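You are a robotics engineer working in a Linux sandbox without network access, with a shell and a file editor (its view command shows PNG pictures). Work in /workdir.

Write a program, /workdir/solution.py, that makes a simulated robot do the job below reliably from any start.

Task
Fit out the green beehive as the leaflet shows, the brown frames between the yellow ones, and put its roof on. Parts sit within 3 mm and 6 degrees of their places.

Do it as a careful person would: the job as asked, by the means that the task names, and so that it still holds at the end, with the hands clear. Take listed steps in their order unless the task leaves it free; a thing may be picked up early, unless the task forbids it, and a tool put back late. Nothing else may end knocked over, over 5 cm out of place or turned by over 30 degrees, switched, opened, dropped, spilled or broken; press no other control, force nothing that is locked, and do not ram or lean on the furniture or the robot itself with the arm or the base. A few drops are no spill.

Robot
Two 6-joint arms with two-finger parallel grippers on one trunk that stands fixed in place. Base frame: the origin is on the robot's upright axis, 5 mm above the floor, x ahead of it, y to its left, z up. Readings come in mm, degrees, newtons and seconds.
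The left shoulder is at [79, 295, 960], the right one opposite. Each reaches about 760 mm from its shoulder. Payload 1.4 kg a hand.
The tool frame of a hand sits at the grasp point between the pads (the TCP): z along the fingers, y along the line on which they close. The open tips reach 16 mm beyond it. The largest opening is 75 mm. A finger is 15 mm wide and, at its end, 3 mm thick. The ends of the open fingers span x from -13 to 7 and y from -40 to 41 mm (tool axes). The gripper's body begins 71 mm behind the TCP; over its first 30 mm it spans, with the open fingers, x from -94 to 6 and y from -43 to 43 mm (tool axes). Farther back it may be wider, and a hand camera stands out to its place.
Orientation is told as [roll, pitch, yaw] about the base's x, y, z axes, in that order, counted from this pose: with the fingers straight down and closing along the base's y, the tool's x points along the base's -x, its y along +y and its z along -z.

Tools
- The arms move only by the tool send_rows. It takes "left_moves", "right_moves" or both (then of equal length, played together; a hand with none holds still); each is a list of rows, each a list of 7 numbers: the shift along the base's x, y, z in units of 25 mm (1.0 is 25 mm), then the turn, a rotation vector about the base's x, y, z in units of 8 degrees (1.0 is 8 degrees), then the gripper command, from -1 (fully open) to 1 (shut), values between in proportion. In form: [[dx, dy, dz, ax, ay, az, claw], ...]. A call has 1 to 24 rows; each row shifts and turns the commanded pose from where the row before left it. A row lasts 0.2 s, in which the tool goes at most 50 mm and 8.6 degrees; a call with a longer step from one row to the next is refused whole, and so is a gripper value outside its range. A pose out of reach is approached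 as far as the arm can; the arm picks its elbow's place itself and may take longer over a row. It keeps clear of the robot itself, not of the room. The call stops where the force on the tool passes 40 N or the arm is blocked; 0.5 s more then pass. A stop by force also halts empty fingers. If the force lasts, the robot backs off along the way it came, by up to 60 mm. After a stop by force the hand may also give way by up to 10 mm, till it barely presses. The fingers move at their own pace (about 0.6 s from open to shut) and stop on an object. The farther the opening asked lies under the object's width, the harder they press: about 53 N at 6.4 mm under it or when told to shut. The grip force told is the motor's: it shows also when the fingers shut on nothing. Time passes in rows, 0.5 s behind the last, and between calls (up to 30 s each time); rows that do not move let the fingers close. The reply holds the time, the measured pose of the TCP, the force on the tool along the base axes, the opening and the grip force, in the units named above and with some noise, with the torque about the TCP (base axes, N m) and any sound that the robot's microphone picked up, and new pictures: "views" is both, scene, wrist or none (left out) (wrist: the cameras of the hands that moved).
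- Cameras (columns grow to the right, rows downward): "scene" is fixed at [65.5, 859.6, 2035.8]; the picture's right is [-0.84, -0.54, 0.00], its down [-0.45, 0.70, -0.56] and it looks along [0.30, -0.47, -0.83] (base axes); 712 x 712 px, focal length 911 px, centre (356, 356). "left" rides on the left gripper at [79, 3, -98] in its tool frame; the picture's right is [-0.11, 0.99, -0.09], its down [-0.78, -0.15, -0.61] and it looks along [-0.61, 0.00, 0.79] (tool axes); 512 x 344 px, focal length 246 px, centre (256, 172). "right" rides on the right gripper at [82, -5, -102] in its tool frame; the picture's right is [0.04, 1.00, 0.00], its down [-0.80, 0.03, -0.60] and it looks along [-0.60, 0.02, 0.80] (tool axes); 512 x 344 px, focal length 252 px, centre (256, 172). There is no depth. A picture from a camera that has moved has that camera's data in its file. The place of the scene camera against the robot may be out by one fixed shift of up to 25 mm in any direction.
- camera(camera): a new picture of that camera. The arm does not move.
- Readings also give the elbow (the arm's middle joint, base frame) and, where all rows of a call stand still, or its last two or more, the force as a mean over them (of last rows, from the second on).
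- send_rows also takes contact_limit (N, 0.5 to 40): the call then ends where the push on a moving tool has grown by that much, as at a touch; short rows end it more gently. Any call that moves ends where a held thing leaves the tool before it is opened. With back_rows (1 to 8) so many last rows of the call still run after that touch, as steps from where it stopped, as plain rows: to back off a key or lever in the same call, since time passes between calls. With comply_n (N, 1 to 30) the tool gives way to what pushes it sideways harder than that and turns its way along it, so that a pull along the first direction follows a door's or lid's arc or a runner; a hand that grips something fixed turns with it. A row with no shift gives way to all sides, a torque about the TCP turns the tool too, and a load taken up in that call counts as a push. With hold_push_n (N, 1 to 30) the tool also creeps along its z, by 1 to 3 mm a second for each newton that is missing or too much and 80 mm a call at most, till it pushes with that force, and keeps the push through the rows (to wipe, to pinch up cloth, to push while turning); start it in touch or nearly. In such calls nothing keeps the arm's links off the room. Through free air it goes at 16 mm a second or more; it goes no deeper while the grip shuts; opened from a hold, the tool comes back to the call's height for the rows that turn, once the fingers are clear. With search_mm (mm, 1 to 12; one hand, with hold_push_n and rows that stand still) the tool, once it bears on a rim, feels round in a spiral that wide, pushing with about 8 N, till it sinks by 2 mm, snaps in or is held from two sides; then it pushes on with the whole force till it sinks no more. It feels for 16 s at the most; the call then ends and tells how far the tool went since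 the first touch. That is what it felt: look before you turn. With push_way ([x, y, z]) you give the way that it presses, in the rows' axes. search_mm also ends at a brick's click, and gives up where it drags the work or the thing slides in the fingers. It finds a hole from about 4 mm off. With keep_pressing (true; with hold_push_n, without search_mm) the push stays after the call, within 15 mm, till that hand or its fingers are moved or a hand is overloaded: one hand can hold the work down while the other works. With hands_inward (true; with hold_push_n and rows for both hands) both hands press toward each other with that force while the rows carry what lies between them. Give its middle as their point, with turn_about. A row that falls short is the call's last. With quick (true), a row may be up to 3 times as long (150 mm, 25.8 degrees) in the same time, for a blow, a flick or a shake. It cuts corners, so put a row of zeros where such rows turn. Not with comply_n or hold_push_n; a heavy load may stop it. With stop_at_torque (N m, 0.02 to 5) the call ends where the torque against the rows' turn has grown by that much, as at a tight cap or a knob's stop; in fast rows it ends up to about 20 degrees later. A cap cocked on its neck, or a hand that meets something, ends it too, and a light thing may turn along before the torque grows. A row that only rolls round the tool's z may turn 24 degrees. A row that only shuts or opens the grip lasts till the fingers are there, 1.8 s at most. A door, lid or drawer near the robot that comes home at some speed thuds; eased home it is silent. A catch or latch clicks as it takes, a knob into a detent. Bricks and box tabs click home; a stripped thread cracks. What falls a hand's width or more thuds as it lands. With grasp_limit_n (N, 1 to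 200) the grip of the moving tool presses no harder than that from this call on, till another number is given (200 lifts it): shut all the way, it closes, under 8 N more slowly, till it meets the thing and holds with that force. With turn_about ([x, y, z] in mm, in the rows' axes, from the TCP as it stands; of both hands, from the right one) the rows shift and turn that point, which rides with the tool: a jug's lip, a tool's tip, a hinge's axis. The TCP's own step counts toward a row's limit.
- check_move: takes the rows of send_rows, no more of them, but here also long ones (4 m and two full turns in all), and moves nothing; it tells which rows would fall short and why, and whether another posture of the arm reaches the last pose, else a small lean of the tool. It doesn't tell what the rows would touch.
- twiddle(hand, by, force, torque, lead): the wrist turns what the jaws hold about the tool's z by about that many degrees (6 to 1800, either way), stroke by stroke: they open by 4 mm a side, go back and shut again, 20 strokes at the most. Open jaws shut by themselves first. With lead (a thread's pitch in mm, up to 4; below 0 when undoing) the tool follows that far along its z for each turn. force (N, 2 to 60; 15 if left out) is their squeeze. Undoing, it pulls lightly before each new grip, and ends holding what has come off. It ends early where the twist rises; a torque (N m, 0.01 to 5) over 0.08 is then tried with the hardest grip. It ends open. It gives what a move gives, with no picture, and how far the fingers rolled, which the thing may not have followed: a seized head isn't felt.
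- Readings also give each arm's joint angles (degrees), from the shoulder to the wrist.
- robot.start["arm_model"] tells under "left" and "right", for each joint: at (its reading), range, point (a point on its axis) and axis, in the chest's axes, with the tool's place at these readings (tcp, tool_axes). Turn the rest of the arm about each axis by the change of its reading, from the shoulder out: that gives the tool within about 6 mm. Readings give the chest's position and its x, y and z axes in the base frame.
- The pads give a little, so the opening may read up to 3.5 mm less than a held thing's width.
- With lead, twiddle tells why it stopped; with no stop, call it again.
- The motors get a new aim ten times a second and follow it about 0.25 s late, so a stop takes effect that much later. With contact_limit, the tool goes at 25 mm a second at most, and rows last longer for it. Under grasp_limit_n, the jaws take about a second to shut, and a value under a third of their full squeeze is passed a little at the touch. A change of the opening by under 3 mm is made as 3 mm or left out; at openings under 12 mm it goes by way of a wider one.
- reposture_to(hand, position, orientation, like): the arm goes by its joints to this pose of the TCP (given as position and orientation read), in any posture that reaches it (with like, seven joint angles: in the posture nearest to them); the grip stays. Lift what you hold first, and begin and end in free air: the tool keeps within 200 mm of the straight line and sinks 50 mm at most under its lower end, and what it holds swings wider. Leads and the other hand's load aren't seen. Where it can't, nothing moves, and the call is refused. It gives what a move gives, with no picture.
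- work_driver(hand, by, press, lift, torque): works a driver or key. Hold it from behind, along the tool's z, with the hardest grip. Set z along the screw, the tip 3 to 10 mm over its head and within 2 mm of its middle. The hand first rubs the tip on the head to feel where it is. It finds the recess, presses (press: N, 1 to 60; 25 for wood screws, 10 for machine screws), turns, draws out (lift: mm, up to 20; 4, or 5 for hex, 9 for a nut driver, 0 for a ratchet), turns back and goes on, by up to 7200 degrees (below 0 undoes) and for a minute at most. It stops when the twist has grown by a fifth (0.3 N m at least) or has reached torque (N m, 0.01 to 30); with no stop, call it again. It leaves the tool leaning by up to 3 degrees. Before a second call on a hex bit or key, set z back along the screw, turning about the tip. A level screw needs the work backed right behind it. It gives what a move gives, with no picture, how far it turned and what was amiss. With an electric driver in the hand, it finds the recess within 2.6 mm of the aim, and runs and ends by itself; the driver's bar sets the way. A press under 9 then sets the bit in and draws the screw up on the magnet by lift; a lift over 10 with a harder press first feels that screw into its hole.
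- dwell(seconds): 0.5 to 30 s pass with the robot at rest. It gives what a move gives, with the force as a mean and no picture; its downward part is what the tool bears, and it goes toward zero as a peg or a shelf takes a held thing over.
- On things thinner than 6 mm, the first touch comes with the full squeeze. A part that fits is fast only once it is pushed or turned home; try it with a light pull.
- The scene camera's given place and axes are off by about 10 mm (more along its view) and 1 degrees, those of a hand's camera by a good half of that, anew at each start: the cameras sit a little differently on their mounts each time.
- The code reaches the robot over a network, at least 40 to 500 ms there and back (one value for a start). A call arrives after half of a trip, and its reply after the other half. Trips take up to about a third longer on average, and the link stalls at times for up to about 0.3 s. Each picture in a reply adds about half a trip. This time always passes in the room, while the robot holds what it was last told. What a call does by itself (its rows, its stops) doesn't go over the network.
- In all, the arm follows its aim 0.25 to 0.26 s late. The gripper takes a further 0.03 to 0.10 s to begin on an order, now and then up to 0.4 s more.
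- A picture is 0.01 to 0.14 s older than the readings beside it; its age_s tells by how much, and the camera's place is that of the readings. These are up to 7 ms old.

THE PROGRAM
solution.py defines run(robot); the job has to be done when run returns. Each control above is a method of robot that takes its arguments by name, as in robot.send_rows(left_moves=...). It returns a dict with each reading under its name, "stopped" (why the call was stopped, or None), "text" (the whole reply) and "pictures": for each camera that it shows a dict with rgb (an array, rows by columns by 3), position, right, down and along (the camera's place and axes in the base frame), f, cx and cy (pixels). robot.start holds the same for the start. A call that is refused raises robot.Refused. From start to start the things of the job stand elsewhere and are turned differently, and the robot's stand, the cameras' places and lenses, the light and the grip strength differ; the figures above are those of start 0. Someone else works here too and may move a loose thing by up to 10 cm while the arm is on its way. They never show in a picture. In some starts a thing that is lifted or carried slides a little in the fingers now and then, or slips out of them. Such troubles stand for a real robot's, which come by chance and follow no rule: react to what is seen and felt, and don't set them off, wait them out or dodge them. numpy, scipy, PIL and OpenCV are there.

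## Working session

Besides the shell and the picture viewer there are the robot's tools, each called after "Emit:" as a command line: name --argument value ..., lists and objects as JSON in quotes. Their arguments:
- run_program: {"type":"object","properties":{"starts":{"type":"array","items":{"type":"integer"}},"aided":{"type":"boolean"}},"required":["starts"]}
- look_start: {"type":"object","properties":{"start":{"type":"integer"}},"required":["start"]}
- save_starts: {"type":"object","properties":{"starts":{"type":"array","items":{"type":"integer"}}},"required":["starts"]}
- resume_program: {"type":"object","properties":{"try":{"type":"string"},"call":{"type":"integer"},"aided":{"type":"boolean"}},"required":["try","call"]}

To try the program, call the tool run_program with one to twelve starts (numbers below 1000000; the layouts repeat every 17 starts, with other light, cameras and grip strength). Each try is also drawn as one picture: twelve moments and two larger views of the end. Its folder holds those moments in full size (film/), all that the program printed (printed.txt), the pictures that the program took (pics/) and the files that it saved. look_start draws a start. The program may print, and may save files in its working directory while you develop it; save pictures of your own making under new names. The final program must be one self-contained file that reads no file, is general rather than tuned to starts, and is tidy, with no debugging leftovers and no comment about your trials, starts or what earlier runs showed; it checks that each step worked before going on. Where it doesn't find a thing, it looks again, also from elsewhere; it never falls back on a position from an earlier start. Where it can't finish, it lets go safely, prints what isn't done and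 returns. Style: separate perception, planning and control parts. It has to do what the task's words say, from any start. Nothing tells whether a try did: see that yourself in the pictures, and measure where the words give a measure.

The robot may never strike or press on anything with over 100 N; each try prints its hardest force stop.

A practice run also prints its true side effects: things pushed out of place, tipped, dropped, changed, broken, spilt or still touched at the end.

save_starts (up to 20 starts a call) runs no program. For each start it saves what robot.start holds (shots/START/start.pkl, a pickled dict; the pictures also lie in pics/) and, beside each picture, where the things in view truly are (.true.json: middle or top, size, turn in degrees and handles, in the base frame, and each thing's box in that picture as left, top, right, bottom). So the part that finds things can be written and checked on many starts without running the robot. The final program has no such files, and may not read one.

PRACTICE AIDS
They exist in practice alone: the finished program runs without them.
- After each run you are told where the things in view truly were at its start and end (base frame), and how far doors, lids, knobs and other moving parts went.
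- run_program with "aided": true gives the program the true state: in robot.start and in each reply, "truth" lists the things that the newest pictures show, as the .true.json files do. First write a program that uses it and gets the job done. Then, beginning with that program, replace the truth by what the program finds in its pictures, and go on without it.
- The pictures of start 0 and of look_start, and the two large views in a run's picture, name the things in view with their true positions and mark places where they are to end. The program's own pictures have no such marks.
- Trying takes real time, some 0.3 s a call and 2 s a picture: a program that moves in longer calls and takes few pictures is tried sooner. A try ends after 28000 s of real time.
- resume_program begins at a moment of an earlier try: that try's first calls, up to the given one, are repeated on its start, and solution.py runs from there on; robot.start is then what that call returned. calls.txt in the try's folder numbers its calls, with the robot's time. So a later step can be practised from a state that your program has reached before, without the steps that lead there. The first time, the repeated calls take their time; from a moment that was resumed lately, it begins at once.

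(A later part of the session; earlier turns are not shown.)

```bash
cd /workdir; cat src/c_belief.py
```

```text
# ======================================================================================================
# Perception: what is believed about the arms, the cameras and the things
# ======================================================================================================

USUAL_TABLE_HEIGHT = 740.0


class Belief:
    """The mean and covariance of all unknowns. Each owner of some of them holds a slot."""

    def __init__(self):
        self.mean, self.cov = np.zeros(0), np.zeros((0, 0))

    def add(self, spread, mean=0.0):
        first = len(self.mean)
        self.mean = np.r_[self.mean, np.broadcast_to(mean, len(spread))]
        self.cov = block_diag(self.cov, np.diag(np.square(spread)))
        return slice(first, len(self.mean))

    def fade(self, slot, kept, fresh):
        """Keeps the share `kept` of a slot's value and adds the covariance `fresh`."""
        self.mean[slot] *= kept
        self.cov[slot] *= kept
        self.cov[:, slot] *= kept
        self.cov[slot, slot] += fresh

    def observe(self, slopes, misses, spread, gate=np.inf):
        """Takes in measurements that miss what was expected, unless they miss it beyond belief."""
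        doubt = slopes @ self.cov @ slopes.T + np.diag(np.square(spread))
        if misses @ np.linalg.solve(doubt, misses) < gate:
            gain = np.linalg.solve(doubt, slopes @ self.cov).T
            self.mean, self.cov = self.mean + gain @ misses, self.cov - gain @ doubt @ gain.T

    def columns(self, slot, block):
        out = np.zeros((len(block), len(self.mean)))
        out[:, slot] = block
        return out


class Frame:
    """An uncertain pose, fixed to its parent or, with none, to the table."""

    def __init__(self, belief):
        self.belief, self.slot = belief, belief.add(np.zeros(6))
        self.parent, self.anchor = None, None

    @property
    def known(self):
        return self.anchor is not None and (self.parent is None or self.parent.known)

    @property
    def local_pose(self):
        return self.anchor @ moved(self.belief.mean[self.slot])

    @property
    def pose(self):
        return self.parent.pose @ self.local_pose if self.parent else self.local_pose

    def jacobian(self):
        """How the frame moves in the world, as a twist, with each unknown."""
        own = self.belief.columns(self.slot, adjoint(self.pose))
        return own + self.parent.jacobian() if self.parent else own

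    def put(self, pose, spread, parent=None, about=None):
        self.parent, self.anchor = parent, inverse(parent.pose) @ pose if parent else pose
        self.belief.fade(self.slot, 0, 0)
        self.loosen(spread, about)

    def loosen(self, spread, about=None):
        """Adds doubt, in mm and degrees, along the axes of `about`; else along the world's axes."""
        about = placed(self.pose[:3, 3]) if about is None else about
        root = adjoint(inverse(self.pose) @ about) * np.multiply(spread, [1, 1, 1, DEG, DEG, DEG])
        self.belief.fade(self.slot, 1, root @ root.T)


class Thing(Frame):
    def __init__(self, belief, name, scale_slot):
        super().__init__(belief)
        self.name, self.scale_slot = name, scale_slot
        self.misses = 0

    @property
    def shape(self):
        return SHAPES[self.name]

    @property
    def scale(self):
        return self.belief.mean[self.scale_slot][0]

    @property
    def skin(self):
        return self.shape.skin * self.scale

    @property
    def corners(self):
        return grid(*self.shape.bounds.T) * self.scale

    @property
    def middle_pose(self):
        return self.pose @ placed(self.shape.middle * self.scale)

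    @property
    def middle(self):
        return self.middle_pose[:3, 3]

    @property
    def stack(self):
        """The thing with all that it rests on."""
        return [self] + (self.parent.stack if isinstance(self.parent, Thing) else [])

    def stir(self, amount):
        """Adds the doubt, of about so many mm, that comes of being held or touched."""
        if isinstance(self.parent, ArmModel):
            self.loosen(amount * np.array([1, 0.3, 1, 0.5, 1.5, 0.5]), self.parent.pose @ placed(PAD_MIDDLE))
        else:
            tips, turns = 0.5 * (self.parent is not None), 45 / self.shape.radius
            self.loosen(amount * np.array([1, 1, tips, tips * turns, tips * turns, turns]), placed(self.middle))


def overlap(first, first_pose, second, second_pose):
    """How deep two things at these poses reach into each other; below 0, how far they are apart."""
    pairs = (first, first_pose), (second, second_pose)
    return -min(solid.shape.distance(carry(inverse(place) @ pose, thing.skin) / solid.scale).min()
                for (thing, pose), (solid, place) in (pairs, pairs[::-1]))


@dataclass
class Posture:
    joints: np.ndarray
    gap: float
    play: float = 0.0  # where in its free play the first joint lies, from -1 to 1


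class ArmModel:
    """Where an arm truly is, given its readings. As a frame it stands for the tool."""

    WOBBLE = np.r_[[1.3] * 3, [0.2 * DEG] * 3]
    PLAY = 0.15 * DEG
    known = True

    def __init__(self, belief, hand, base):
        self.belief, self.hand = belief, hand
        self.foot = Frame(belief)
        self.foot.put(base.pose @ placed(SHOULDERS[hand]) @ turned(1, -0.7 * DEG), (15, 10, 6, 0.2, 0.5, 0.1), base)
        self.zeros = belief.add(np.array([0.6, 0.6, 0.5, 3, 2.2, 2.5]) * DEG)
        self.give = belief.add(np.array([0, 0.03, 0.03, 0.25, 0.3, 0]) * DEG,
                               np.array([0, 0.045, 0.025, 0.45, 0.6, 0]) * DEG)
        self.play = belief.add([0.08 * DEG], self.PLAY)
        self.tool_error = belief.add([1.5] * 3 + [0.4 * DEG] * 3, (0.6, 0, -1, 0, 0, 0))
        self.wobble = belief.add(self.WOBBLE)
        self.posture = None
        self.camera_mount = None

    def trust_reading(self):
        """The errors of the foot and the joints mostly cancel at the fingertips, in an easy posture."""
        read = self.foot.parent.pose @ placed(SHOULDERS[self.hand]) @ link_frames(self.posture.joints)[6]
        slopes = (adjoint(placed(-read[:3, 3])) @ (self.jacobian() - self.foot.parent.jacobian()))[:3]
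        self.belief.observe(slopes, (read - self.pose)[:3, 3], (3, 5, 3))

    def take_posture(self, posture):
        """The error that the model leaves is alike in postures that are near each other."""
        if self.posture is not None:
            way = length(posture.joints - self.posture.joints)
            kept = np.exp(-way ** 2 - 0.06 * min(1, way / (0.5 * DEG)))
            self.belief.fade(self.wobble, kept, np.diag((1 - kept ** 2) * self.WOBBLE ** 2))
        self.posture = posture

    def _bend(self, joints):
        mean, torques = self.belief.mean, gravity_torques(link_frames(joints))
        bend = mean[self.zeros] + mean[self.give] * torques
        bend[..., 0] += mean[self.play][0] * self.posture.play
        bend[..., 3:5] += 0.1 * DEG * np.tanh(torques[..., 3:5] / 0.03)
        return bend

    def _tool_offset(self):
        return moved(self.belief.mean[self.tool_error] + self.belief.mean[self.wobble])

    def frames(self, joints):
        frames = self.foot.pose @ link_frames(joints + self._bend(joints))
        frames[..., 6, :, :] = frames[..., 6, :, :] @ self._tool_offset()
        return frames

    def joints_for(self, tool):
        """The readings at which the tool truly has these poses."""
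        true = solve_joints(inverse(self.foot.pose) @ tool @ inverse(self._tool_offset()))
        return true - self._bend(true - self._bend(true))

    @property
    def pose(self):
        return self.frames(self.posture.joints)[6]

    def jacobian(self):
        frames = self.frames(self.posture.joints)
        twists, out = joint_twists(frames).T, self.foot.jacobian()
        out[:, self.zeros] = twists
        out[:, self.give] = twists * gravity_torques(frames)
        out[:, self.play] = twists[:, :1] * self.posture.play
        out[:, self.tool_error] = out[:, self.wobble] = adjoint(frames[6])
        return out

    def velocities(self, spots):
        """For each joint: how points of the world that ride on the tool move as it turns."""
        twists = joint_twists(self.frames(self.posture.joints))[:, None]
        return twists[..., :3] + np.cross(twists[..., 3:], spots)

    def balls(self, joints, gap):
        """Middles and radii of balls that fill the arm; those of the links come first."""
        frames = self.frames(joints)
        groups = {**LINK_BALLS, 6: gripper_balls(gap, self.camera_mount[:3, 3])}
        middles = [carry(frames[..., link, :, :], balls[:, :3]) for link, balls in groups.items()]
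        return np.concatenate(middles, -2), np.concatenate([balls[:, 3] for balls in groups.values()])


class World:
    """The robot and the things on the table."""

    def __init__(self):
        self.belief = belief = Belief()
        self.base = Frame(belief)
        self.base.put(placed(-USUAL_TABLE_HEIGHT * Z), (0, 0, 12, 0, 0, 0))
        self.arms = {hand: ArmModel(belief, hand, self.base) for hand in SIDES}
        self.scene_camera = Frame(belief)
        kit_scale, holder_scale = belief.add([0.05], 1), belief.add([0.05], 1)
        names = [name for name in SHAPES if 'frame' not in name] + ['any frame'] * 4
        self.things = [Thing(belief, name, holder_scale if name == 'holder' else kit_scale) for name in names]
        self.table = np.array([[450.0, 0]])  # corners of what is known to be table, since things stood on it

    def __getitem__(self, name):
        return self.named(name)[0]

    def named(self, name):
        return [thing for thing in self.things if thing.name == name]

    def known(self):
        return [thing for thing in self.things if thing.known]

    def family(self, parent):
        """A thing with all that rests in or on it."""
        return [parent] + [thing for child in self.known() if child.parent is parent
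                           for thing in self.family(child)]

    def note_table(self):
        corners = [carry(thing.pose, thing.corners)[:, :2] for thing in self.known() if thing.parent is None]
        self.table = cv2.convexHull(np.vstack(corners + [self.table]).astype(np.float32))[:, 0]

    def held_by(self, arm):
        return next((thing for thing in self.known() if thing.parent is arm), None)

    def other(self, arm):
        return next(other for other in self.arms.values() if other is not arm)

    def save(self):
        return self.belief.mean.copy(), self.belief.cov.copy(), [(t.parent, t.anchor) for t in self.things]

    def restore(self, saved):
        self.belief.mean, self.belief.cov = saved[0].copy(), saved[1].copy()
        for thing, (parent, anchor) in zip(self.things, saved[2]):
            thing.parent, thing.anchor = parent, anchor

    @contextmanager
    def at(self, postures):
        """Thinks of the arms as in these postures for a while."""
        now = {hand: arm.posture for hand, arm in self.arms.items()}
        for hand, arm in self.arms.items():
            arm.take_posture(postures[hand])
        try:
            yield
        finally:
            for hand, arm in self.arms.items():
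                arm.take_posture(now[hand])


def read_tool(reply, hand):
    """The tool pose as the motors tell it, from the foot of the arm."""
    rotation = Rotation.from_euler('xyz', reply[hand + '_orientation'], degrees=True).as_matrix()
    return placed(reply[hand + '_position'] - SHOULDERS[hand], rotation @ np.diag([-1, 1, -1]))


def read_joints(reply, hand):
    """The joint angles, made finer than their rounded readings with the help of the tool's."""
    side, angles = SIDES[hand], reply[hand + '_joint angles']
    joints = DEG * np.array([-side * angles[0], angles[1], angles[3], angles[4],
                             side * (angles[5] - 90), side * angles[6]])
    frames = link_frames(joints)
    weights = np.array([10, 10, 10, 1e3, 1e3, 1e3])
    slopes = joint_twists(inverse(frames[6]) @ frames) * weights
    miss = twist_of(inverse(frames[6]) @ read_tool(reply, hand)) * weights
    return joints + np.linalg.solve(slopes @ slopes.T + 2e6 * np.eye(6), slopes @ miss)


def read_camera(shot):
    """The pose that a picture's data give its camera in the base frame."""
    axes = np.transpose([shot['right'], shot['down'], shot['along']])
    return placed(shot['position'], Rotation.from_matrix(axes).as_matrix())
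```

```bash
cd /workdir; sed -n 1,340p src/d_vision.py
```

```text
# ======================================================================================================
# Perception: pictures and the edges in them
# ======================================================================================================

# A surface is a material on a face that is turned up (even index) or is not (odd index).
SURFACE_MEAN = np.array([look[side] for look in MATERIALS.values() for side in (0, 1)], np.float32)
SURFACE_SPREAD = np.repeat(np.array([look[2] for look in MATERIALS.values()], np.float32), 2, 0)
TABLE_SURFACE, ROBOT_SURFACE = 0, 2 * MATERIAL_INDEX['robot']
LOOK_AXES = np.array([[1 / 3, 1, 0], [1 / 3, -1, 1], [1 / 3, 0, -1]], np.float32)


def look_of(colours):
    return np.log(np.clip(colours, 0, 1) + np.float32(0.08)) @ LOOK_AXES


class Picture:
    """A picture from a camera that sits at `mount` on `carrier`, an arm or a fixed frame."""

    def __init__(self, shot, carrier, mount, postures=None):
        self.colours = np.sqrt(cv2.GaussianBlur(np.asarray(shot['rgb'], np.float32) ** 2, (0, 0), 0.6)) / 255
        self.focal, self.centre = shot['f'], np.array([shot['cx'], shot['cy']]) - 0.5
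        self.size = np.array(self.colours.shape[1::-1])
        self.carrier, self.mount, self.postures = carrier, mount, postures
        self.hidden = np.zeros(self.colours.shape[:2], np.uint8)
        self.surface_mean = SURFACE_MEAN.copy()

    @property
    def pose(self):
        return self.carrier.pose @ self.mount

    def pixels(self, points):
        """Where points that are given in the camera's frame show."""
        return points[..., :2] / np.maximum(points[..., 2:], 1) * self.focal + self.centre

    def rays(self, pixels):
        return unit(np.c_[(pixels - self.centre) / self.focal, np.ones(len(pixels))])

    def shows(self, points):
        pixels = self.pixels(points)
        inside = (points[:, 2] > 30) & (pixels > 4).all(1) & (pixels < self.size - 5).all(1)
        columns, rows = pixels[inside].astype(int).T
        inside[inside] = self.hidden[rows, columns] == 0
        return inside

    def sees(self, points, camera, scene):
        """Which points of the world nothing hides from the camera."""
        visible = self.shows(carry(inverse(camera), points))
        ways = points[visible] - camera[:3, 3]
        visible[visible] = cast_rays(camera[:3, 3], unit(ways), scene)[0] > length(ways) - 3
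        return visible

    def looks_at(self, points, camera):
        columns, rows = np.round(self.pixels(carry(inverse(camera), points))).astype(int).T
        return look_of(self.colours[rows, columns])

    def sample(self, pixels, manner=cv2.INTER_LINEAR):
        return cv2.remap(self.colours, pixels.astype(np.float32), None, manner, borderMode=cv2.BORDER_REPLICATE)

    def likeness(self, looks, surface):
        apart = (((looks - self.surface_mean[surface]) / SURFACE_SPREAD[surface]) ** 2).sum(-1)
        # Whatever lies beyond the table counts as table, so any colour is a little like it.
        return 1 / np.square(np.square(1 + apart / 8)) + np.float32(0.06) * (surface == TABLE_SURFACE)

    def rather(self, looks, surface, rival):
        """From 0 to 1: how much the looks are those of `surface` and not of `rival`."""
        own = self.likeness(looks, surface)
        return own / (own + 0.3 * self.likeness(looks, rival) + 0.04)

    def hide_block(self, corners, rim):
        corners = corners[corners[:, 2] > 10]
        if len(corners) > 2:
            hull = cv2.convexHull(np.round(self.pixels(corners)).astype(np.int32))
            cv2.fillConvexPoly(self.hidden, hull, 1)
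            cv2.polylines(self.hidden, [hull], True, 1, 2 * rim)

    def hide_robot(self, world):
        view = inverse(self.pose)
        for arm in world.arms.values():
            own = arm is self.carrier
            for block in gripper_blocks(arm.posture.gap):
                self.hide_block(carry(view @ arm.pose, block), 3 if own else 5)
            middles, radii = arm.balls(arm.posture.joints, arm.posture.gap)
            for middle, radius in zip(carry(view, middles), radii):
                if middle[2] > 1.2 * radius and radius > (35 if own else 8):
                    self.hide_block(middle + 1.1 * radius * unit(grid(*[(-1, 0, 1)] * 3)), 1)
        self.hide_block(carry(view @ world.base.pose, grid(*np.linspace(*TRUNK, 9).T)), 1)

    def learn_table_colour(self):
        points = carry(inverse(self.pose), grid(range(280, 760, 12), range(-450, 500, 12), [0]))
        points = points[self.shows(points)]
        if len(points) > 150:
            looks = look_of(self.sample(self.pixels(points)[None]))[0]
            usual = self.likeness(looks, TABLE_SURFACE) - 0.059
            for _ in range(6):
                weights = (self.likeness(looks, TABLE_SURFACE) - 0.059) ** 2 * usual ** 0.2 * np.exp(looks[:, 0])
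                self.surface_mean[TABLE_SURFACE, 1:] = weights @ looks[:, 1:] / weights.sum()


def cast_rays(eye, rays, scene):
    """How far each ray goes among the (thing, pose) pairs of `scene`, and the surface that it meets."""
    depths = np.where(rays[:, 2] < 0, (eye[2] + 2) / np.maximum(-rays[:, 2], 1e-3), 1e6)
    normals, materials = np.tile(Z, (len(rays), 1)), np.zeros(len(rays), int)
    for thing, pose in scene:
        rotation, scale = pose[:3, :3], thing.scale
        to_middle, radius = pose[:3, 3] + rotation @ thing.shape.middle * scale - eye, thing.shape.radius * scale
        along = rays @ to_middle
        near = np.flatnonzero((to_middle @ to_middle - along ** 2 < radius ** 2)
                              & (along > -radius) & (along - radius < depths))
        if len(near):
            depth, material, normal = thing.shape.cast((eye - pose[:3, 3]) @ rotation / scale,
                                                       rays[near] @ rotation)
            first = depth * scale < depths[near]
            near = near[first]
            depths[near], materials[near], normals[near] = depth[first] * scale, material[first], \
                normal[first] @ rotation.T
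    return depths, 2 * materials + (normals[:, 2] < 0.6), normals


class Outline:
    """The edge points that a thing at `pose` would show, about `spacing` pixels apart.

    Each has its place on the thing, its pixel, the direction across the edge, the surfaces `width`
    pixels to either side, and a weight that is small where another edge runs close by.
    """

    def __init__(self, picture, camera, thing, pose, scene, width=2.2, spacing=4.0):
        self.picture, self.thing = picture, thing
        view, eye = inverse(camera) @ pose, camera[:3, 3]
        points, ways = thing.shape.edges(inverse(view)[:3, 3] / thing.scale)
        seen = carry(view, points * thing.scale)
        pixels = picture.pixels(seen)
        along = picture.pixels(seen + ways @ view[:3, :3].T) - pixels
        thinned = (np.arange(len(points)) * 0.618) % 1 < length(along) * Shape.SPACING / spacing
        keep = np.flatnonzero(thinned & picture.shows(seen))
        keep = keep[cast_rays(eye, unit(seen[keep]) @ camera[:3, :3].T, scene)[0] > length(seen[keep]) - 0.6]
        across = unit(along[keep]) @ [[0, 1], [-1, 0]]
        probes = np.vstack([pixels[keep] + across * step for step in (-width, -0.4, 0.4, width)])
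        depths, surfaces, normals = cast_rays(eye, picture.rays(probes) @ camera[:3, :3].T, scene)
        depths, surfaces, normals = depths.reshape(4, -1), surfaces.reshape(4, -1), normals.reshape(4, -1, 3)
        new_material = np.diff(surfaces // 2, axis=0) != 0
        new_face = new_material | (length(np.diff(normals, axis=0)) > 0.5)
        weights = np.where(~new_face[0] & ~new_face[2], 1, 0.25 * (new_material[1] & (new_material.sum(0) == 1)))
        real = (new_face[1] | (np.abs(depths[1] - depths[2]) > 25)) & (weights > 0)
        self.points, self.pixels, self.across = points[keep][real], pixels[keep][real], across[real]
        self.sides, self.weights = surfaces[[0, 3]][:, real], weights[real] * np.where(new_material[1], 1, 0.5)[real]


def side_evidence(picture, sides, before, after):
    """From 0 to 1: whether these colours are those expected before and after an edge."""
    return (picture.rather(look_of(before), sides[0], sides[1]) + 0.04) \
        * (picture.rather(look_of(after), sides[1], sides[0]) + 0.04)


def rough_scores(outline, pixels, width):
    """For many placings (rows of `pixels`) of an outline: the summed evidence of edges within `width`."""
    before, after = (outline.picture.sample(pixels + side * width * outline.across) for side in BOTH_WAYS)
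    contrast = (length(before - after) / (0.25 + np.maximum(before, after).max(-1))) ** 2
    return (side_evidence(outline.picture, outline.sides, before, after) * contrast / (contrast + 0.01)) \
        @ outline.weights


class Matches:
    """The few best edges that the picture has across each point of an outline, up to `reach` pixels off."""

    def __init__(self, outline, reach):
        self.outline = outline
        step = 0.5 if reach < 8 else 1.0
        rim = round(2.5 / step)
        offsets = np.arange(-int(reach / step) - rim, int(reach / step) + rim + 1) * step
        line = outline.pixels[:, None] + outline.across[:, None] * offsets[:, None]
        along = outline.across[:, None, ::-1] * (1, -1)
        colours = sum(outline.picture.sample(line + along * aside, cv2.INTER_CUBIC) for aside in (-1.2, 0, 1.2)) / 3
        # A lens blurs the light, which is about the square of the colour, so an edge lies where that is steepest.
        slope, light_slope = (length(np.gradient(values, step, axis=1)) for values in (colours, colours ** 2))
        before, here, after = (light_slope[:, rim + i:len(offsets) - rim + i] for i in (-1, 0, 1))
        contrast = (slope / (0.25 + colours.max(2)))[:, rim:-rim] ** 2
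        evidence = side_evidence(outline.picture, outline.sides[..., None], colours[:, :-2 * rim],
                                 colours[:, 2 * rim:])
        evidence *= contrast / (contrast + 0.002) * (here >= before) * (here > after)
        peaks = offsets[rim:-rim] + step * np.clip((before - after) / np.minimum(before + after - 2 * here, -1e-9),
                                                   -1, 1) / 2
        best = np.argsort(-evidence, 1)[:, :4]
        self.offsets, self.evidence = np.take_along_axis(peaks, best, 1), np.take_along_axis(evidence, best, 1)

    def pull(self, pixels, blur):
        """For the points now at `pixels`: how far off the edges lie, and how much each counts."""
        misses = self.offsets - ((pixels - self.outline.pixels) * self.outline.across).sum(1)[:, None]
        odds = self.evidence * np.exp(-0.5 * (misses / blur) ** 2)
        total = odds.sum(1)
        return (odds * misses).sum(1) / (total + 1e-12), total / (total + 0.1) * self.outline.weights

    def slopes(self, seen):
        """How far across its edge each point moves in the picture for a mm in the camera's frame."""
        across = self.outline.across
        return np.c_[across, -(across * seen[:, :2]).sum(1) / seen[:, 2]] * self.outline.picture.focal / seen[:, 2:]


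def find_camera_mount(shots, told):
    """Where a hand's camera sits in the tool frame, from pictures of its open fingers."""
    picture = Picture({**shots[0], 'rgb': np.mean([shot['rgb'] for shot in shots], 0)}, None, told)
    z, back, front, thickness = FINGER[:-1].T
    rim = np.vstack([np.c_[front, FULL_GAP / 2 + thickness, z][::-1], np.c_[back, 0 * z + FULL_GAP / 2, z][:5]])
    half = np.vstack([np.linspace(a, b, 9)[1:-1] for a, b in zip(rim, rim[1:])])
    ways = np.repeat(unit(np.diff(rim, axis=0)), 7, 0)
    points, ways = np.vstack([half, half * (1, -1, 1)]), np.vstack([ways, ways * (-1, 1, -1)])

    def outline_from(mount):
        pixels, ahead = (picture.pixels(carry(inverse(mount), spots)) for spots in (points, points + ways))
        return SimpleNamespace(picture=picture, pixels=pixels, across=unit(ahead - pixels) @ [[0, 1], [-1, 0]],
                               sides=np.tile([[ROBOT_SURFACE], [TABLE_SURFACE]], len(points)),
                               weights=np.ones(len(points)))

    mounts = placed(grid(np.arange(-22, 23, 2), np.arange(-14, 15, 2), np.arange(-22, 23, 2))) @ told
    mount = mounts[rough_scores(outline_from(told), picture.pixels(carry(inverse(mounts), points)), 4).argmax()]
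    stiffness = np.diag([6.0 ** -2] * 3 + [(0.3 * DEG) ** -2] * 3)
    for reach in (7, 3):
        matches = Matches(outline_from(mount), reach)
        for blur in np.geomspace(0.5 * reach, 0.8, 6):
            seen = carry(inverse(mount), points)
            misses, weights = matches.pull(picture.pixels(seen), blur)
            slopes = -np.c_[matches.slopes(seen), np.cross(seen, matches.slopes(seen))]
            weighted = slopes.T * weights * 0.3 / blur ** 2
            mount = mount @ moved(np.linalg.solve(weighted @ slopes + stiffness,
                                                  weighted @ misses - stiffness @ twist_of(inverse(told) @ mount)))
    return mount


# ======================================================================================================
# Perception: following the things, and finding them
# ======================================================================================================

@dataclass
class Support:
    """How many edge points of a thing were expected in a picture, and how many were found."""
    expected: float = 0.0
    found: float = 0.0

    def __add__(self, other):
        return Support(self.expected + other.expected, self.found + other.found)

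    @property
    def share(self):
        return self.found / (self.expected + 2)

    @property
    def merit(self):
        return self.found - 0.6 * self.expected

    def under(self, share):
        return self.expected > 20 and self.share < share


def total(supports):
    return sum(supports, Support())


class Tracker:
    """Corrects the belief by the edges that a picture shows."""

    def __init__(self, world):
        self.world, self.belief = world, world.belief
        self.random = np.random.default_rng(0)

    def outlines(self, picture, things, **manner):
        camera, poses = picture.pose, {thing: thing.pose for thing in self.world.known()}
        outlines = [Outline(picture, camera, thing, poses[thing], poses.items(), **manner) for thing in things]
        return [outline for outline in outlines if outline.weights.sum() > 4]

    def absorb(self, picture, things=None):
        """Returns each thing's Support. A picture that fits badly as a whole leaves the belief as it was."""
        with self.world.at(picture.postures):
            outlines = self.outlines(picture, things or self.world.known())
            links = {outline.thing: self._link(picture, outline.thing) for outline in outlines}
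            doubts = {outline.thing: self._doubt(outline, links[outline.thing]) for outline in outlines}
            before, supports, things = self.belief.mean.copy(), {}, list(links)
            if not things:
                return supports
            if max(doubts.values()) > 4:
                self._align_roughly(picture, {thing: links[thing] for thing in things if doubts[thing] > 3},
                                    max(doubts.values()))
            for reach in (7, 3):
                matches = [Matches(outline, reach) for outline in self.outlines(picture, things)]
                for blur in np.geomspace(0.45 * reach, 0.8, 5):
                    gain = self._step(picture, matches, links, blur, before, supports)
                things = [thing for thing in things if supports.get(thing, Support()).share > 0.25]
            if total(supports.values()).share > 0.3:
                self.belief.cov = (gain + gain.T) / 2
            else:
                self.belief.mean = before
            return supports

    def _link(self, picture, thing):
        """How the thing's pose against the camera, about its middle, and its size go with the unknowns."""
        motion = adjoint(inverse(thing.middle_pose)) @ (thing.jacobian() - picture.carrier.jacobian())
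        return np.vstack([motion, self.belief.columns(thing.scale_slot, [[1]])])

    def _doubt(self, outline, link):
        """By about how many pixels the outline may be off."""
        thing, picture = outline.thing, outline.picture
        variances = np.diag(link @ self.belief.cov @ link.T)
        spread = np.sqrt(variances[:3].sum() + variances[3:].sum() * thing.shape.radius ** 2 / 2)
        return spread * picture.focal / max(length(thing.middle - picture.pose[:3, 3]), thing.shape.radius)

    def _align_roughly(self, picture, links, doubt):
        """Moves the mean to the best of many draws from the belief, drawn ever closer round the best."""
        values, vectors = np.linalg.eigh(self.belief.cov)
        root, view = vectors * np.sqrt(np.maximum(values, 0)), inverse(picture.pose)
        spread, best = 1.2, np.zeros((1, len(root)))
        outlines = self.outlines(picture, list(links), width=4, spacing=9)
        while spread * doubt > 1.5:
            draws = np.vstack([best, np.resize(best, (400, len(root)))
                               + spread * self.random.normal(size=(400, len(root))) @ root.T])
            scores = np.zeros(len(draws))
            for outline in outlines:
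                thing, changes = outline.thing, draws @ links[outline.thing].T
                points = outline.points * (thing.scale + changes[:, 6:, None]) - thing.shape.middle * thing.scale
                pixels = picture.pixels(carry(view @ thing.middle_pose @ moved(changes[:, :6]), points))
                scores += rough_scores(outline, pixels, np.clip(0.4 * spread * doubt, 2.5, 8))
            spread, best = 0.6 * spread, draws[np.argsort(-scores)[:8]]
        self.belief.mean = self.belief.mean + best[0]

    def _step(self, picture, all_matches, links, blur, before, supports):
        """One Gauss-Newton step of the Kalman update; returns the covariance that would follow."""
        belief, view = self.belief, inverse(picture.pose)
        information, push = np.zeros_like(belief.cov), np.zeros_like(before)
        for matches in all_matches:
            outline, thing = matches.outline, matches.outline.thing
            to_camera, arms = view @ thing.middle_pose, (outline.points - thing.shape.middle) * thing.scale
            seen = carry(to_camera, arms)
            misses, weights = matches.pull(picture.pixels(seen), blur)
            supports[thing] = Support(outline.weights.sum(), weights.sum())
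            slopes = matches.slopes(seen) @ to_camera[:3, :3]
            slopes = np.c_[slopes, np.cross(arms, slopes), (slopes * outline.points).sum(1)]
            weighted = slopes.T * weights / blur ** 2
            # The edge points of one thing err together by this much, however many they are.
            common = (0.15 + 0.2 * length(to_camera[:3, 3]) / picture.focal) \
                / np.r_[1, 1, 1, [thing.shape.radius] * 3, thing.shape.radius / 2]
            weighted = links[thing].T @ np.linalg.solve(np.eye(7) + weighted @ slopes * common ** 2, weighted)
```

```bash
cd /workdir; sed -n 341,700p src/d_vision.py
```

```text
            information += weighted @ slopes @ links[thing]
            push += weighted @ misses
        gain = np.linalg.solve(np.eye(len(before)) + belief.cov @ information, belief.cov)
        belief.mean = before + gain @ (push + information @ (belief.mean - before))
        return gain


WORK_AREA = np.array([[200.0, -620], [860, 680]])
UPRIGHT = np.eye(4)[None]


def around(point, reach):
    return point[:2] + np.array([[-reach], [reach]])


class Finder:
    """Looks in some pictures for a thing, with all that rests in it, where the belief does not have it."""

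    CELL = 5.0

    def __init__(self, tracker, thing, pictures):
        self.world, self.tracker, self.thing = tracker.world, tracker, thing
        self.step = 2 + thing.shape.radius / 18
        start = self.world.save()
        thing.put(np.eye(4), np.zeros(6))
        self.group = {member: member.pose for member in self.world.family(thing)}
        self.world.restore(start)
        self.scene = [(other, other.pose) for other in self.world.known() if other not in self.group]
        self.cameras = {}
        for picture in pictures:
            with self.world.at(picture.postures):
                self.cameras[picture] = picture.pose
        self.world.restore(start)

    def find(self, area=WORK_AREA, rests=UPRIGHT, beacon=None, spots=None):
        """Puts the thing where the pictures show it and returns True, or changes nothing.

        `rests` are the ways in which it may lie on the table. It is sought at `spots`, or else where the
        colour of `beacon` shows, which is the thing itself or the one in its middle.
        """
        fits = []
        for guess, views in self._guesses(area, rests, beacon or self.thing, spots):
            about = placed(carry(guess, self.thing.shape.core[None] * self.thing.scale)[0])
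            fits += [self._fit(pose, views) for pose in (guess, about @ turned(2, np.pi) @ inverse(about) @ guess)]
            if max(support.share for support, _ in fits) > 0.72:
                break
        return self._take_best(fits)

    def find_shifted(self):
        """Like `find`, for a thing that somebody has pushed along the table."""
        rest, spacing = self.thing.pose, 10 * self.step
        shifts = np.arange(-round(110 / spacing), round(110 / spacing) + 1) * spacing
        guesses = [self._best_pose(self.thing.middle + shift, rest, [0]) for shift in grid(shifts, shifts, [0])]
        return self._take_best([self._fit(pose, views) for score, pose, views in
                                sorted(guesses, key=lambda guess: -guess[0])[:2] if score > 0.1])

    def _take_best(self, fits):
        fits = [fit for fit in fits if fit[0].share > 0.58 and fit[0].found > 15]
        if fits:
            self.world.restore(max(fits, key=lambda fit: fit[0].merit)[1])
            for member in self.group:
                member.misses = 0
        return bool(fits)

    def _fit(self, guess, views):
        """The support that a guess finds, and the belief that would follow from it."""
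        world, thing, start = self.world, self.thing, self.world.save()
        for _ in range(2):
            world.restore(start)
            thing.put(guess, np.array([1, 1, 0, 0, 0, 0]) * (2 + thing.shape.radius / 20) + (0, 0, 0, 0, 0, 6))
            support = total(total(self.tracker.absorb(picture, list(self.group)).values()) for picture in views)
            guess, fitted = thing.pose, world.save()
            if not 0.45 < support.share < 0.72:
                break
        if self._fill(guess, views) < 0.3 or self._cuts_into_others(guess):
            support = Support()
        world.restore(start)
        return support, fitted

    def _fill(self, pose, views):
        """From 0 to 1: how well the colours within the outline are those of the thing."""
        thing, votes = self.thing, [0]
        points = carry(pose, grid(*np.linspace(*thing.shape.bounds, 9)[1:-1].T) * thing.scale)
        for picture in views:
            camera = self.cameras[picture]
            seen = points[picture.shows(carry(inverse(camera), points))]
            rays = unit(seen - camera[:3, 3])
            far, behind, _ = cast_rays(camera[:3, 3], rays, self.scene)
            near, surfaces, _ = cast_rays(camera[:3, 3], rays, [(member, pose @ place)
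                                                                for member, place in self.group.items()])
            votes += list(picture.rather(picture.looks_at(seen, camera), surfaces, behind)[near < far - 1])
        return np.mean(votes)

    def _cuts_into_others(self, pose):
        return any(overlap(self.thing, pose, other, place) > 3 for other, place in self.scene)

    def _guesses(self, area, rests, beacon, spots):
        """Likely poses, the better ones sooner, each with the pictures that show it well."""
        ranked = [spots or self._spots(beacon, rest @ self.group[beacon], area) for rest in rests]
        for first in range(0, 12, 3):
            guesses = [self._best_pose(spot, rest) for rest, spots in zip(rests, ranked)
                       for spot in spots[first:first + 3]]
            for score, pose, views in sorted(guesses, key=lambda guess: -guess[0])[:3]:
                if score > 0.1:
                    yield pose, views

    def _spots(self, thing, pose, area):
        """Places where the colour of the thing's first solid shows at that solid's height."""
        shape, surface = thing.shape, 2 * thing.shape.material[0]
        corners = carry(pose, grid(*zip(shape.low[0], shape.high[0])) * thing.scale)
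        xs, ys = (np.arange(low, high, self.CELL) for low, high in area.T)
        points = grid(xs, ys, [corners[:, 2].max()])
        votes, counts = np.zeros(len(points)), np.full(len(points), 0.5)
        for picture, camera in self.cameras.items():
            index = np.flatnonzero(picture.shows(carry(inverse(camera), points)))
            ways = points[index] - camera[:3, 3]
            depths, behind, _ = cast_rays(camera[:3, 3], unit(ways), self.scene)
            looks, open_to_view = picture.looks_at(points[index], camera), depths > length(ways) - 3
            own = np.maximum(picture.likeness(looks, surface), 0.5 * picture.likeness(looks, surface + 1))
            votes[index] += open_to_view * own / (own + 2 * picture.likeness(looks, behind) + 0.1)
            counts[index] += open_to_view
        size = np.sqrt(np.ptp(corners[:, :2], axis=0).prod())
        inner, outer = (np.divide(*(cv2.GaussianBlur(sums.reshape(len(xs), -1), (0, 0), blur / self.CELL).ravel()
                                    for sums in (votes, counts))) for blur in (size / 3, size))
        heat, spots = inner - outer, []
        while len(spots) < 12 and heat.max() > 0.02:
            spots.append(points[heat.argmax()])
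            heat[length(points - spots[-1]) < 0.5 * size + 15] = 0
        return spots

    def _best_views(self, spot):
        """Four pictures that show the spot large, and from different sides."""
        pictures, cameras = list(self.cameras), np.array(list(self.cameras.values()))
        round_it = spot + grid((-1, 0, 1), (-1, 0, 1), [0]) * self.thing.shape.radius / 2
        ways = cameras[:, :3, 3] - spot
        worth = np.array([picture.sees(round_it, camera, self.scene).mean() ** 2 * picture.focal
                          for picture, camera in self.cameras.items()]) / length(ways) * (0.5 + unit(ways)[:, 2])
        views = []
        while len(views) < 4 and worth.max() > 0:
            views.append(pictures[worth.argmax()])
            worth *= np.minimum(length(unit(ways) - unit(ways)[worth.argmax()]) / 0.7, 1)
        return views

    def _best_pose(self, spot, rest, headings=np.arange(0, 360, 15) * DEG):
        """Tries the headings and a grid of shifts round the spot."""
        shape, views, step = self.thing.shape, self._best_views(spot), self.step
        shifts = grid(range(-5, 6), range(-5, 6), [0]) * step
        rest = placed(carry(rest, shape.core[None] * self.thing.scale)[0] * (-1, -1, 0)) @ rest
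        symmetric = (shape.kind == POST).all() and abs(rest[2, 2]) > 0.9
        best = 0, None, views
        for heading in headings[:1 if symmetric else None]:
            pose = placed(spot * (1, 1, 0)) @ turned(2, heading) @ rest
            members = [(member, pose @ place) for member, place in self.group.items()]
            found, expected = np.zeros(len(shifts)), 6
            for picture in views[:3]:
                camera = self.cameras[picture]
                width = np.clip(0.8 * step * picture.focal / length(spot - camera[:3, 3]), 2.5, 7)
                for member, place in members:
                    outline = Outline(picture, camera, member, place, members + self.scene, width, 2 * width)
                    if len(outline.points):
                        seen = carry(inverse(camera), carry(place, outline.points * member.scale) + shifts[:, None])
                        found += rough_scores(outline, picture.pixels(seen), width)
                        expected += outline.weights.sum()
            if found.max() / expected > best[0]:
                best = found.max() / expected, placed(shifts[found.argmax()]) @ pose, views
        return best


class Inventory:
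    """Finds the whole kit as it is laid out before the job."""

    ORDER = ('hive', 'crown board', 'feeder', 'rack', 'roof', 'landing board', 'feed bung', 'cell plug',
             'entrance slide', 'vent slide', 'holder', 'float')
    HANGING = (0.6, 1.5, 0.5, 0.2, 0.4, 0.6)

    def __init__(self, tracker):
        self.world, self.tracker = tracker.world, tracker
        self.first_doubt = self.world.belief.cov.copy()

    def missing(self):
        return [name for name in self.ORDER if not self.world[name].known]

    def complete(self, pictures):
        searches = {'rack': self._find_rack, 'entrance slide': self._find_slide, 'vent slide': self._find_slide,
                    'holder': self._find_holder}
        for name in self.missing():
            found = searches.get(name, Finder.find)(Finder(self.tracker, self.world[name], pictures))
            if found and name in ('hive', 'rack'):
                self._refit(pictures)
        self._refit(pictures)

    def _refit(self, pictures):
        """Searching reads the same pictures many times, so the belief is built anew from one reading."""
        self.world.belief.cov = self.first_doubt.copy()
        for thing in self.world.known():
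            if thing.parent is self.world['rack']:
                thing.put(thing.parent.pose @ thing.anchor, self.HANGING, thing.parent, thing.middle_pose)
            else:
                thing.loosen((2, 2, 0.7, 1, 1, 2) if 'slide' in thing.name else (5, 5, 0, 0, 0, 2))
        for picture in pictures:
            self.tracker.absorb(picture)

    def _find_rack(self, finder):
        rack, frames, excluder = finder.thing, self.world.named('any frame'), self.world['excluder']
        rack.put(np.eye(4), np.zeros(6))
        for part, place in zip(frames + [excluder], [(-76, 0, 20), (-38, 0, 20), (38, 0, 20), (76, 0, 20), (0, 0, 9)]):
            part.put(placed(np.multiply(place, part.scale)), self.HANGING, rack)
        rack.anchor = None
        if not Finder(self.tracker, rack, finder.cameras).find(beacon=excluder):
            return False
        frames.sort(key=lambda frame: self._yellowness(frame, finder.cameras))
        for frame, name in zip(frames, ['brood frame'] * 2 + ['honey frame'] * 2):
            frame.name = name
        return True

    def _yellowness(self, frame, cameras):
        points = carry(frame.pose, grid((-3, 3), range(-50, 51, 10), [106]) * frame.scale)
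        scene, votes = [(thing, thing.pose) for thing in self.world.known()], [0]
        yellow, brown = 2 * MATERIAL_INDEX['yellow'], 2 * MATERIAL_INDEX['brown']
        for picture, camera in cameras.items():
            looks = picture.looks_at(points[picture.sees(points, camera, scene)], camera)
            votes += list(picture.rather(looks, yellow, brown) - picture.rather(looks, brown, yellow))
        return np.mean(votes)

    def _slides(self):
        return [thing for thing in self.world.known() if 'slide' in thing.name]

    def _find_slide(self, finder):
        """The slides stand near each other on the holder's base, in its slot or beside it."""
        raised = placed([6 * Z])
        return any(finder.find(around(slide.middle, 90), raised) for slide in self._slides()) \
            or finder.find(rests=raised)

    def _find_holder(self, finder):
        slides = self._slides()
        if not slides or not finder.find(spots=[np.mean([slide.middle for slide in slides], 0) * (1, 1, 0.3)]):
            return False
        for slide in slides:
            slide.put(slide.pose, (1, 1, 0.7, 1, 1, 2), finder.thing)
        return True


class Eyes:
    """Takes pictures and keeps the belief up to date with them."""

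    def __init__(self, robot, world):
        self.robot, self.world, self.tracker = robot, world, Tracker(world)
        told = world.base.pose @ read_camera(robot.start['pictures']['scene'])
        world.scene_camera.put(told, (14, 14, 18, 0.8, 0.8, 0.8), world.base)
        self.unseen = set()

    def shoot(self, camera):
        postures = {hand: arm.posture for hand, arm in self.world.arms.items()}
        return {**self.robot.camera(camera=camera)['pictures'][camera], 'camera': camera, 'postures': postures}

    def develop(self, shot):
        arm = self.world.arms.get(shot['camera'])
        carrier, mount = (arm, arm.camera_mount) if arm else (self.world.scene_camera, np.eye(4))
        picture = Picture(shot, carrier, mount, shot['postures'])
        with self.world.at(picture.postures):
            picture.hide_robot(self.world)
            picture.learn_table_colour()
        return picture

    def picture(self, camera):
        return self.develop(self.shoot(camera))

    def look(self, arm, needed=()):
        """Takes in a picture from the arm's camera. The needed things are sought harder than the others."""
        picture = self.picture(arm.hand)
        supports = self._follow(picture, self.world.known(), needed)
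        strays = []
        for thing, support in supports.items():
            if support.under(0.42):
                thing.misses += 1
            elif support.share > 0.55:
                thing.misses = 0
            if thing.parent is None and thing.misses < 4 and support.under(0.55 if thing in needed else 0.35):
                strays.append(thing)
        if strays:
            self._find_shifted(strays, [picture, self.picture('scene')])
        return supports

    def look_from_afar(self, needed):
        self._follow(self.picture('scene'), needed, ())

    def check_table(self):
        """Lets the scene camera tell what has been moved. It is too far off to refine the rest."""
        picture, start = self.picture('scene'), self.world.save()
        supports = self.tracker.absorb(picture)
        self.world.restore(start)
        unseen = {thing for thing, support in supports.items() if thing.parent is None and support.under(0.35)}
        self._find_shifted(unseen - self.unseen, [picture])
        self.unseen = unseen

    def find_again(self, thing, pictures):
        """Whether the pictures show the thing, be it in its old place or not."""
        start = self.world.save()
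        support = total(self._follow(picture, self.world.known(), thing.stack).get(thing, Support())
                        for picture in pictures[1:])
        if support.share > 0.55:
            thing.misses = 0
            return True
        self.world.restore(start)
        finder = Finder(self.tracker, thing, pictures)
        return finder.find_shifted() or finder.find(around(thing.middle, 200))

    def _follow(self, picture, things, needed):
        world, start = self.world, self.world.save()
        supports, best = self.tracker.absorb(picture, things), world.save()
        for amount in (3, 10):
            doubtful = [thing for thing in needed if supports.get(thing, Support()).under(0.62)]
            if doubtful:
                world.restore(start)
                for thing in doubtful:
                    thing.stir(amount)
                trial = self.tracker.absorb(picture, things)
                before, after = (total(each.get(thing, Support()) for thing in doubtful) for each in (supports, trial))
                if after.share > max(before.share + 0.07, 0.5) and after.found > before.found:
                    supports, best = trial, world.save()
        world.restore(best)
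        return supports

    def _find_shifted(self, things, pictures):
        for thing in things:
            was = thing.middle
            found = Finder(self.tracker, thing, pictures).find_shifted()
            trace('shifted?', thing.name, len(pictures), found, (thing.middle - was).round())
```

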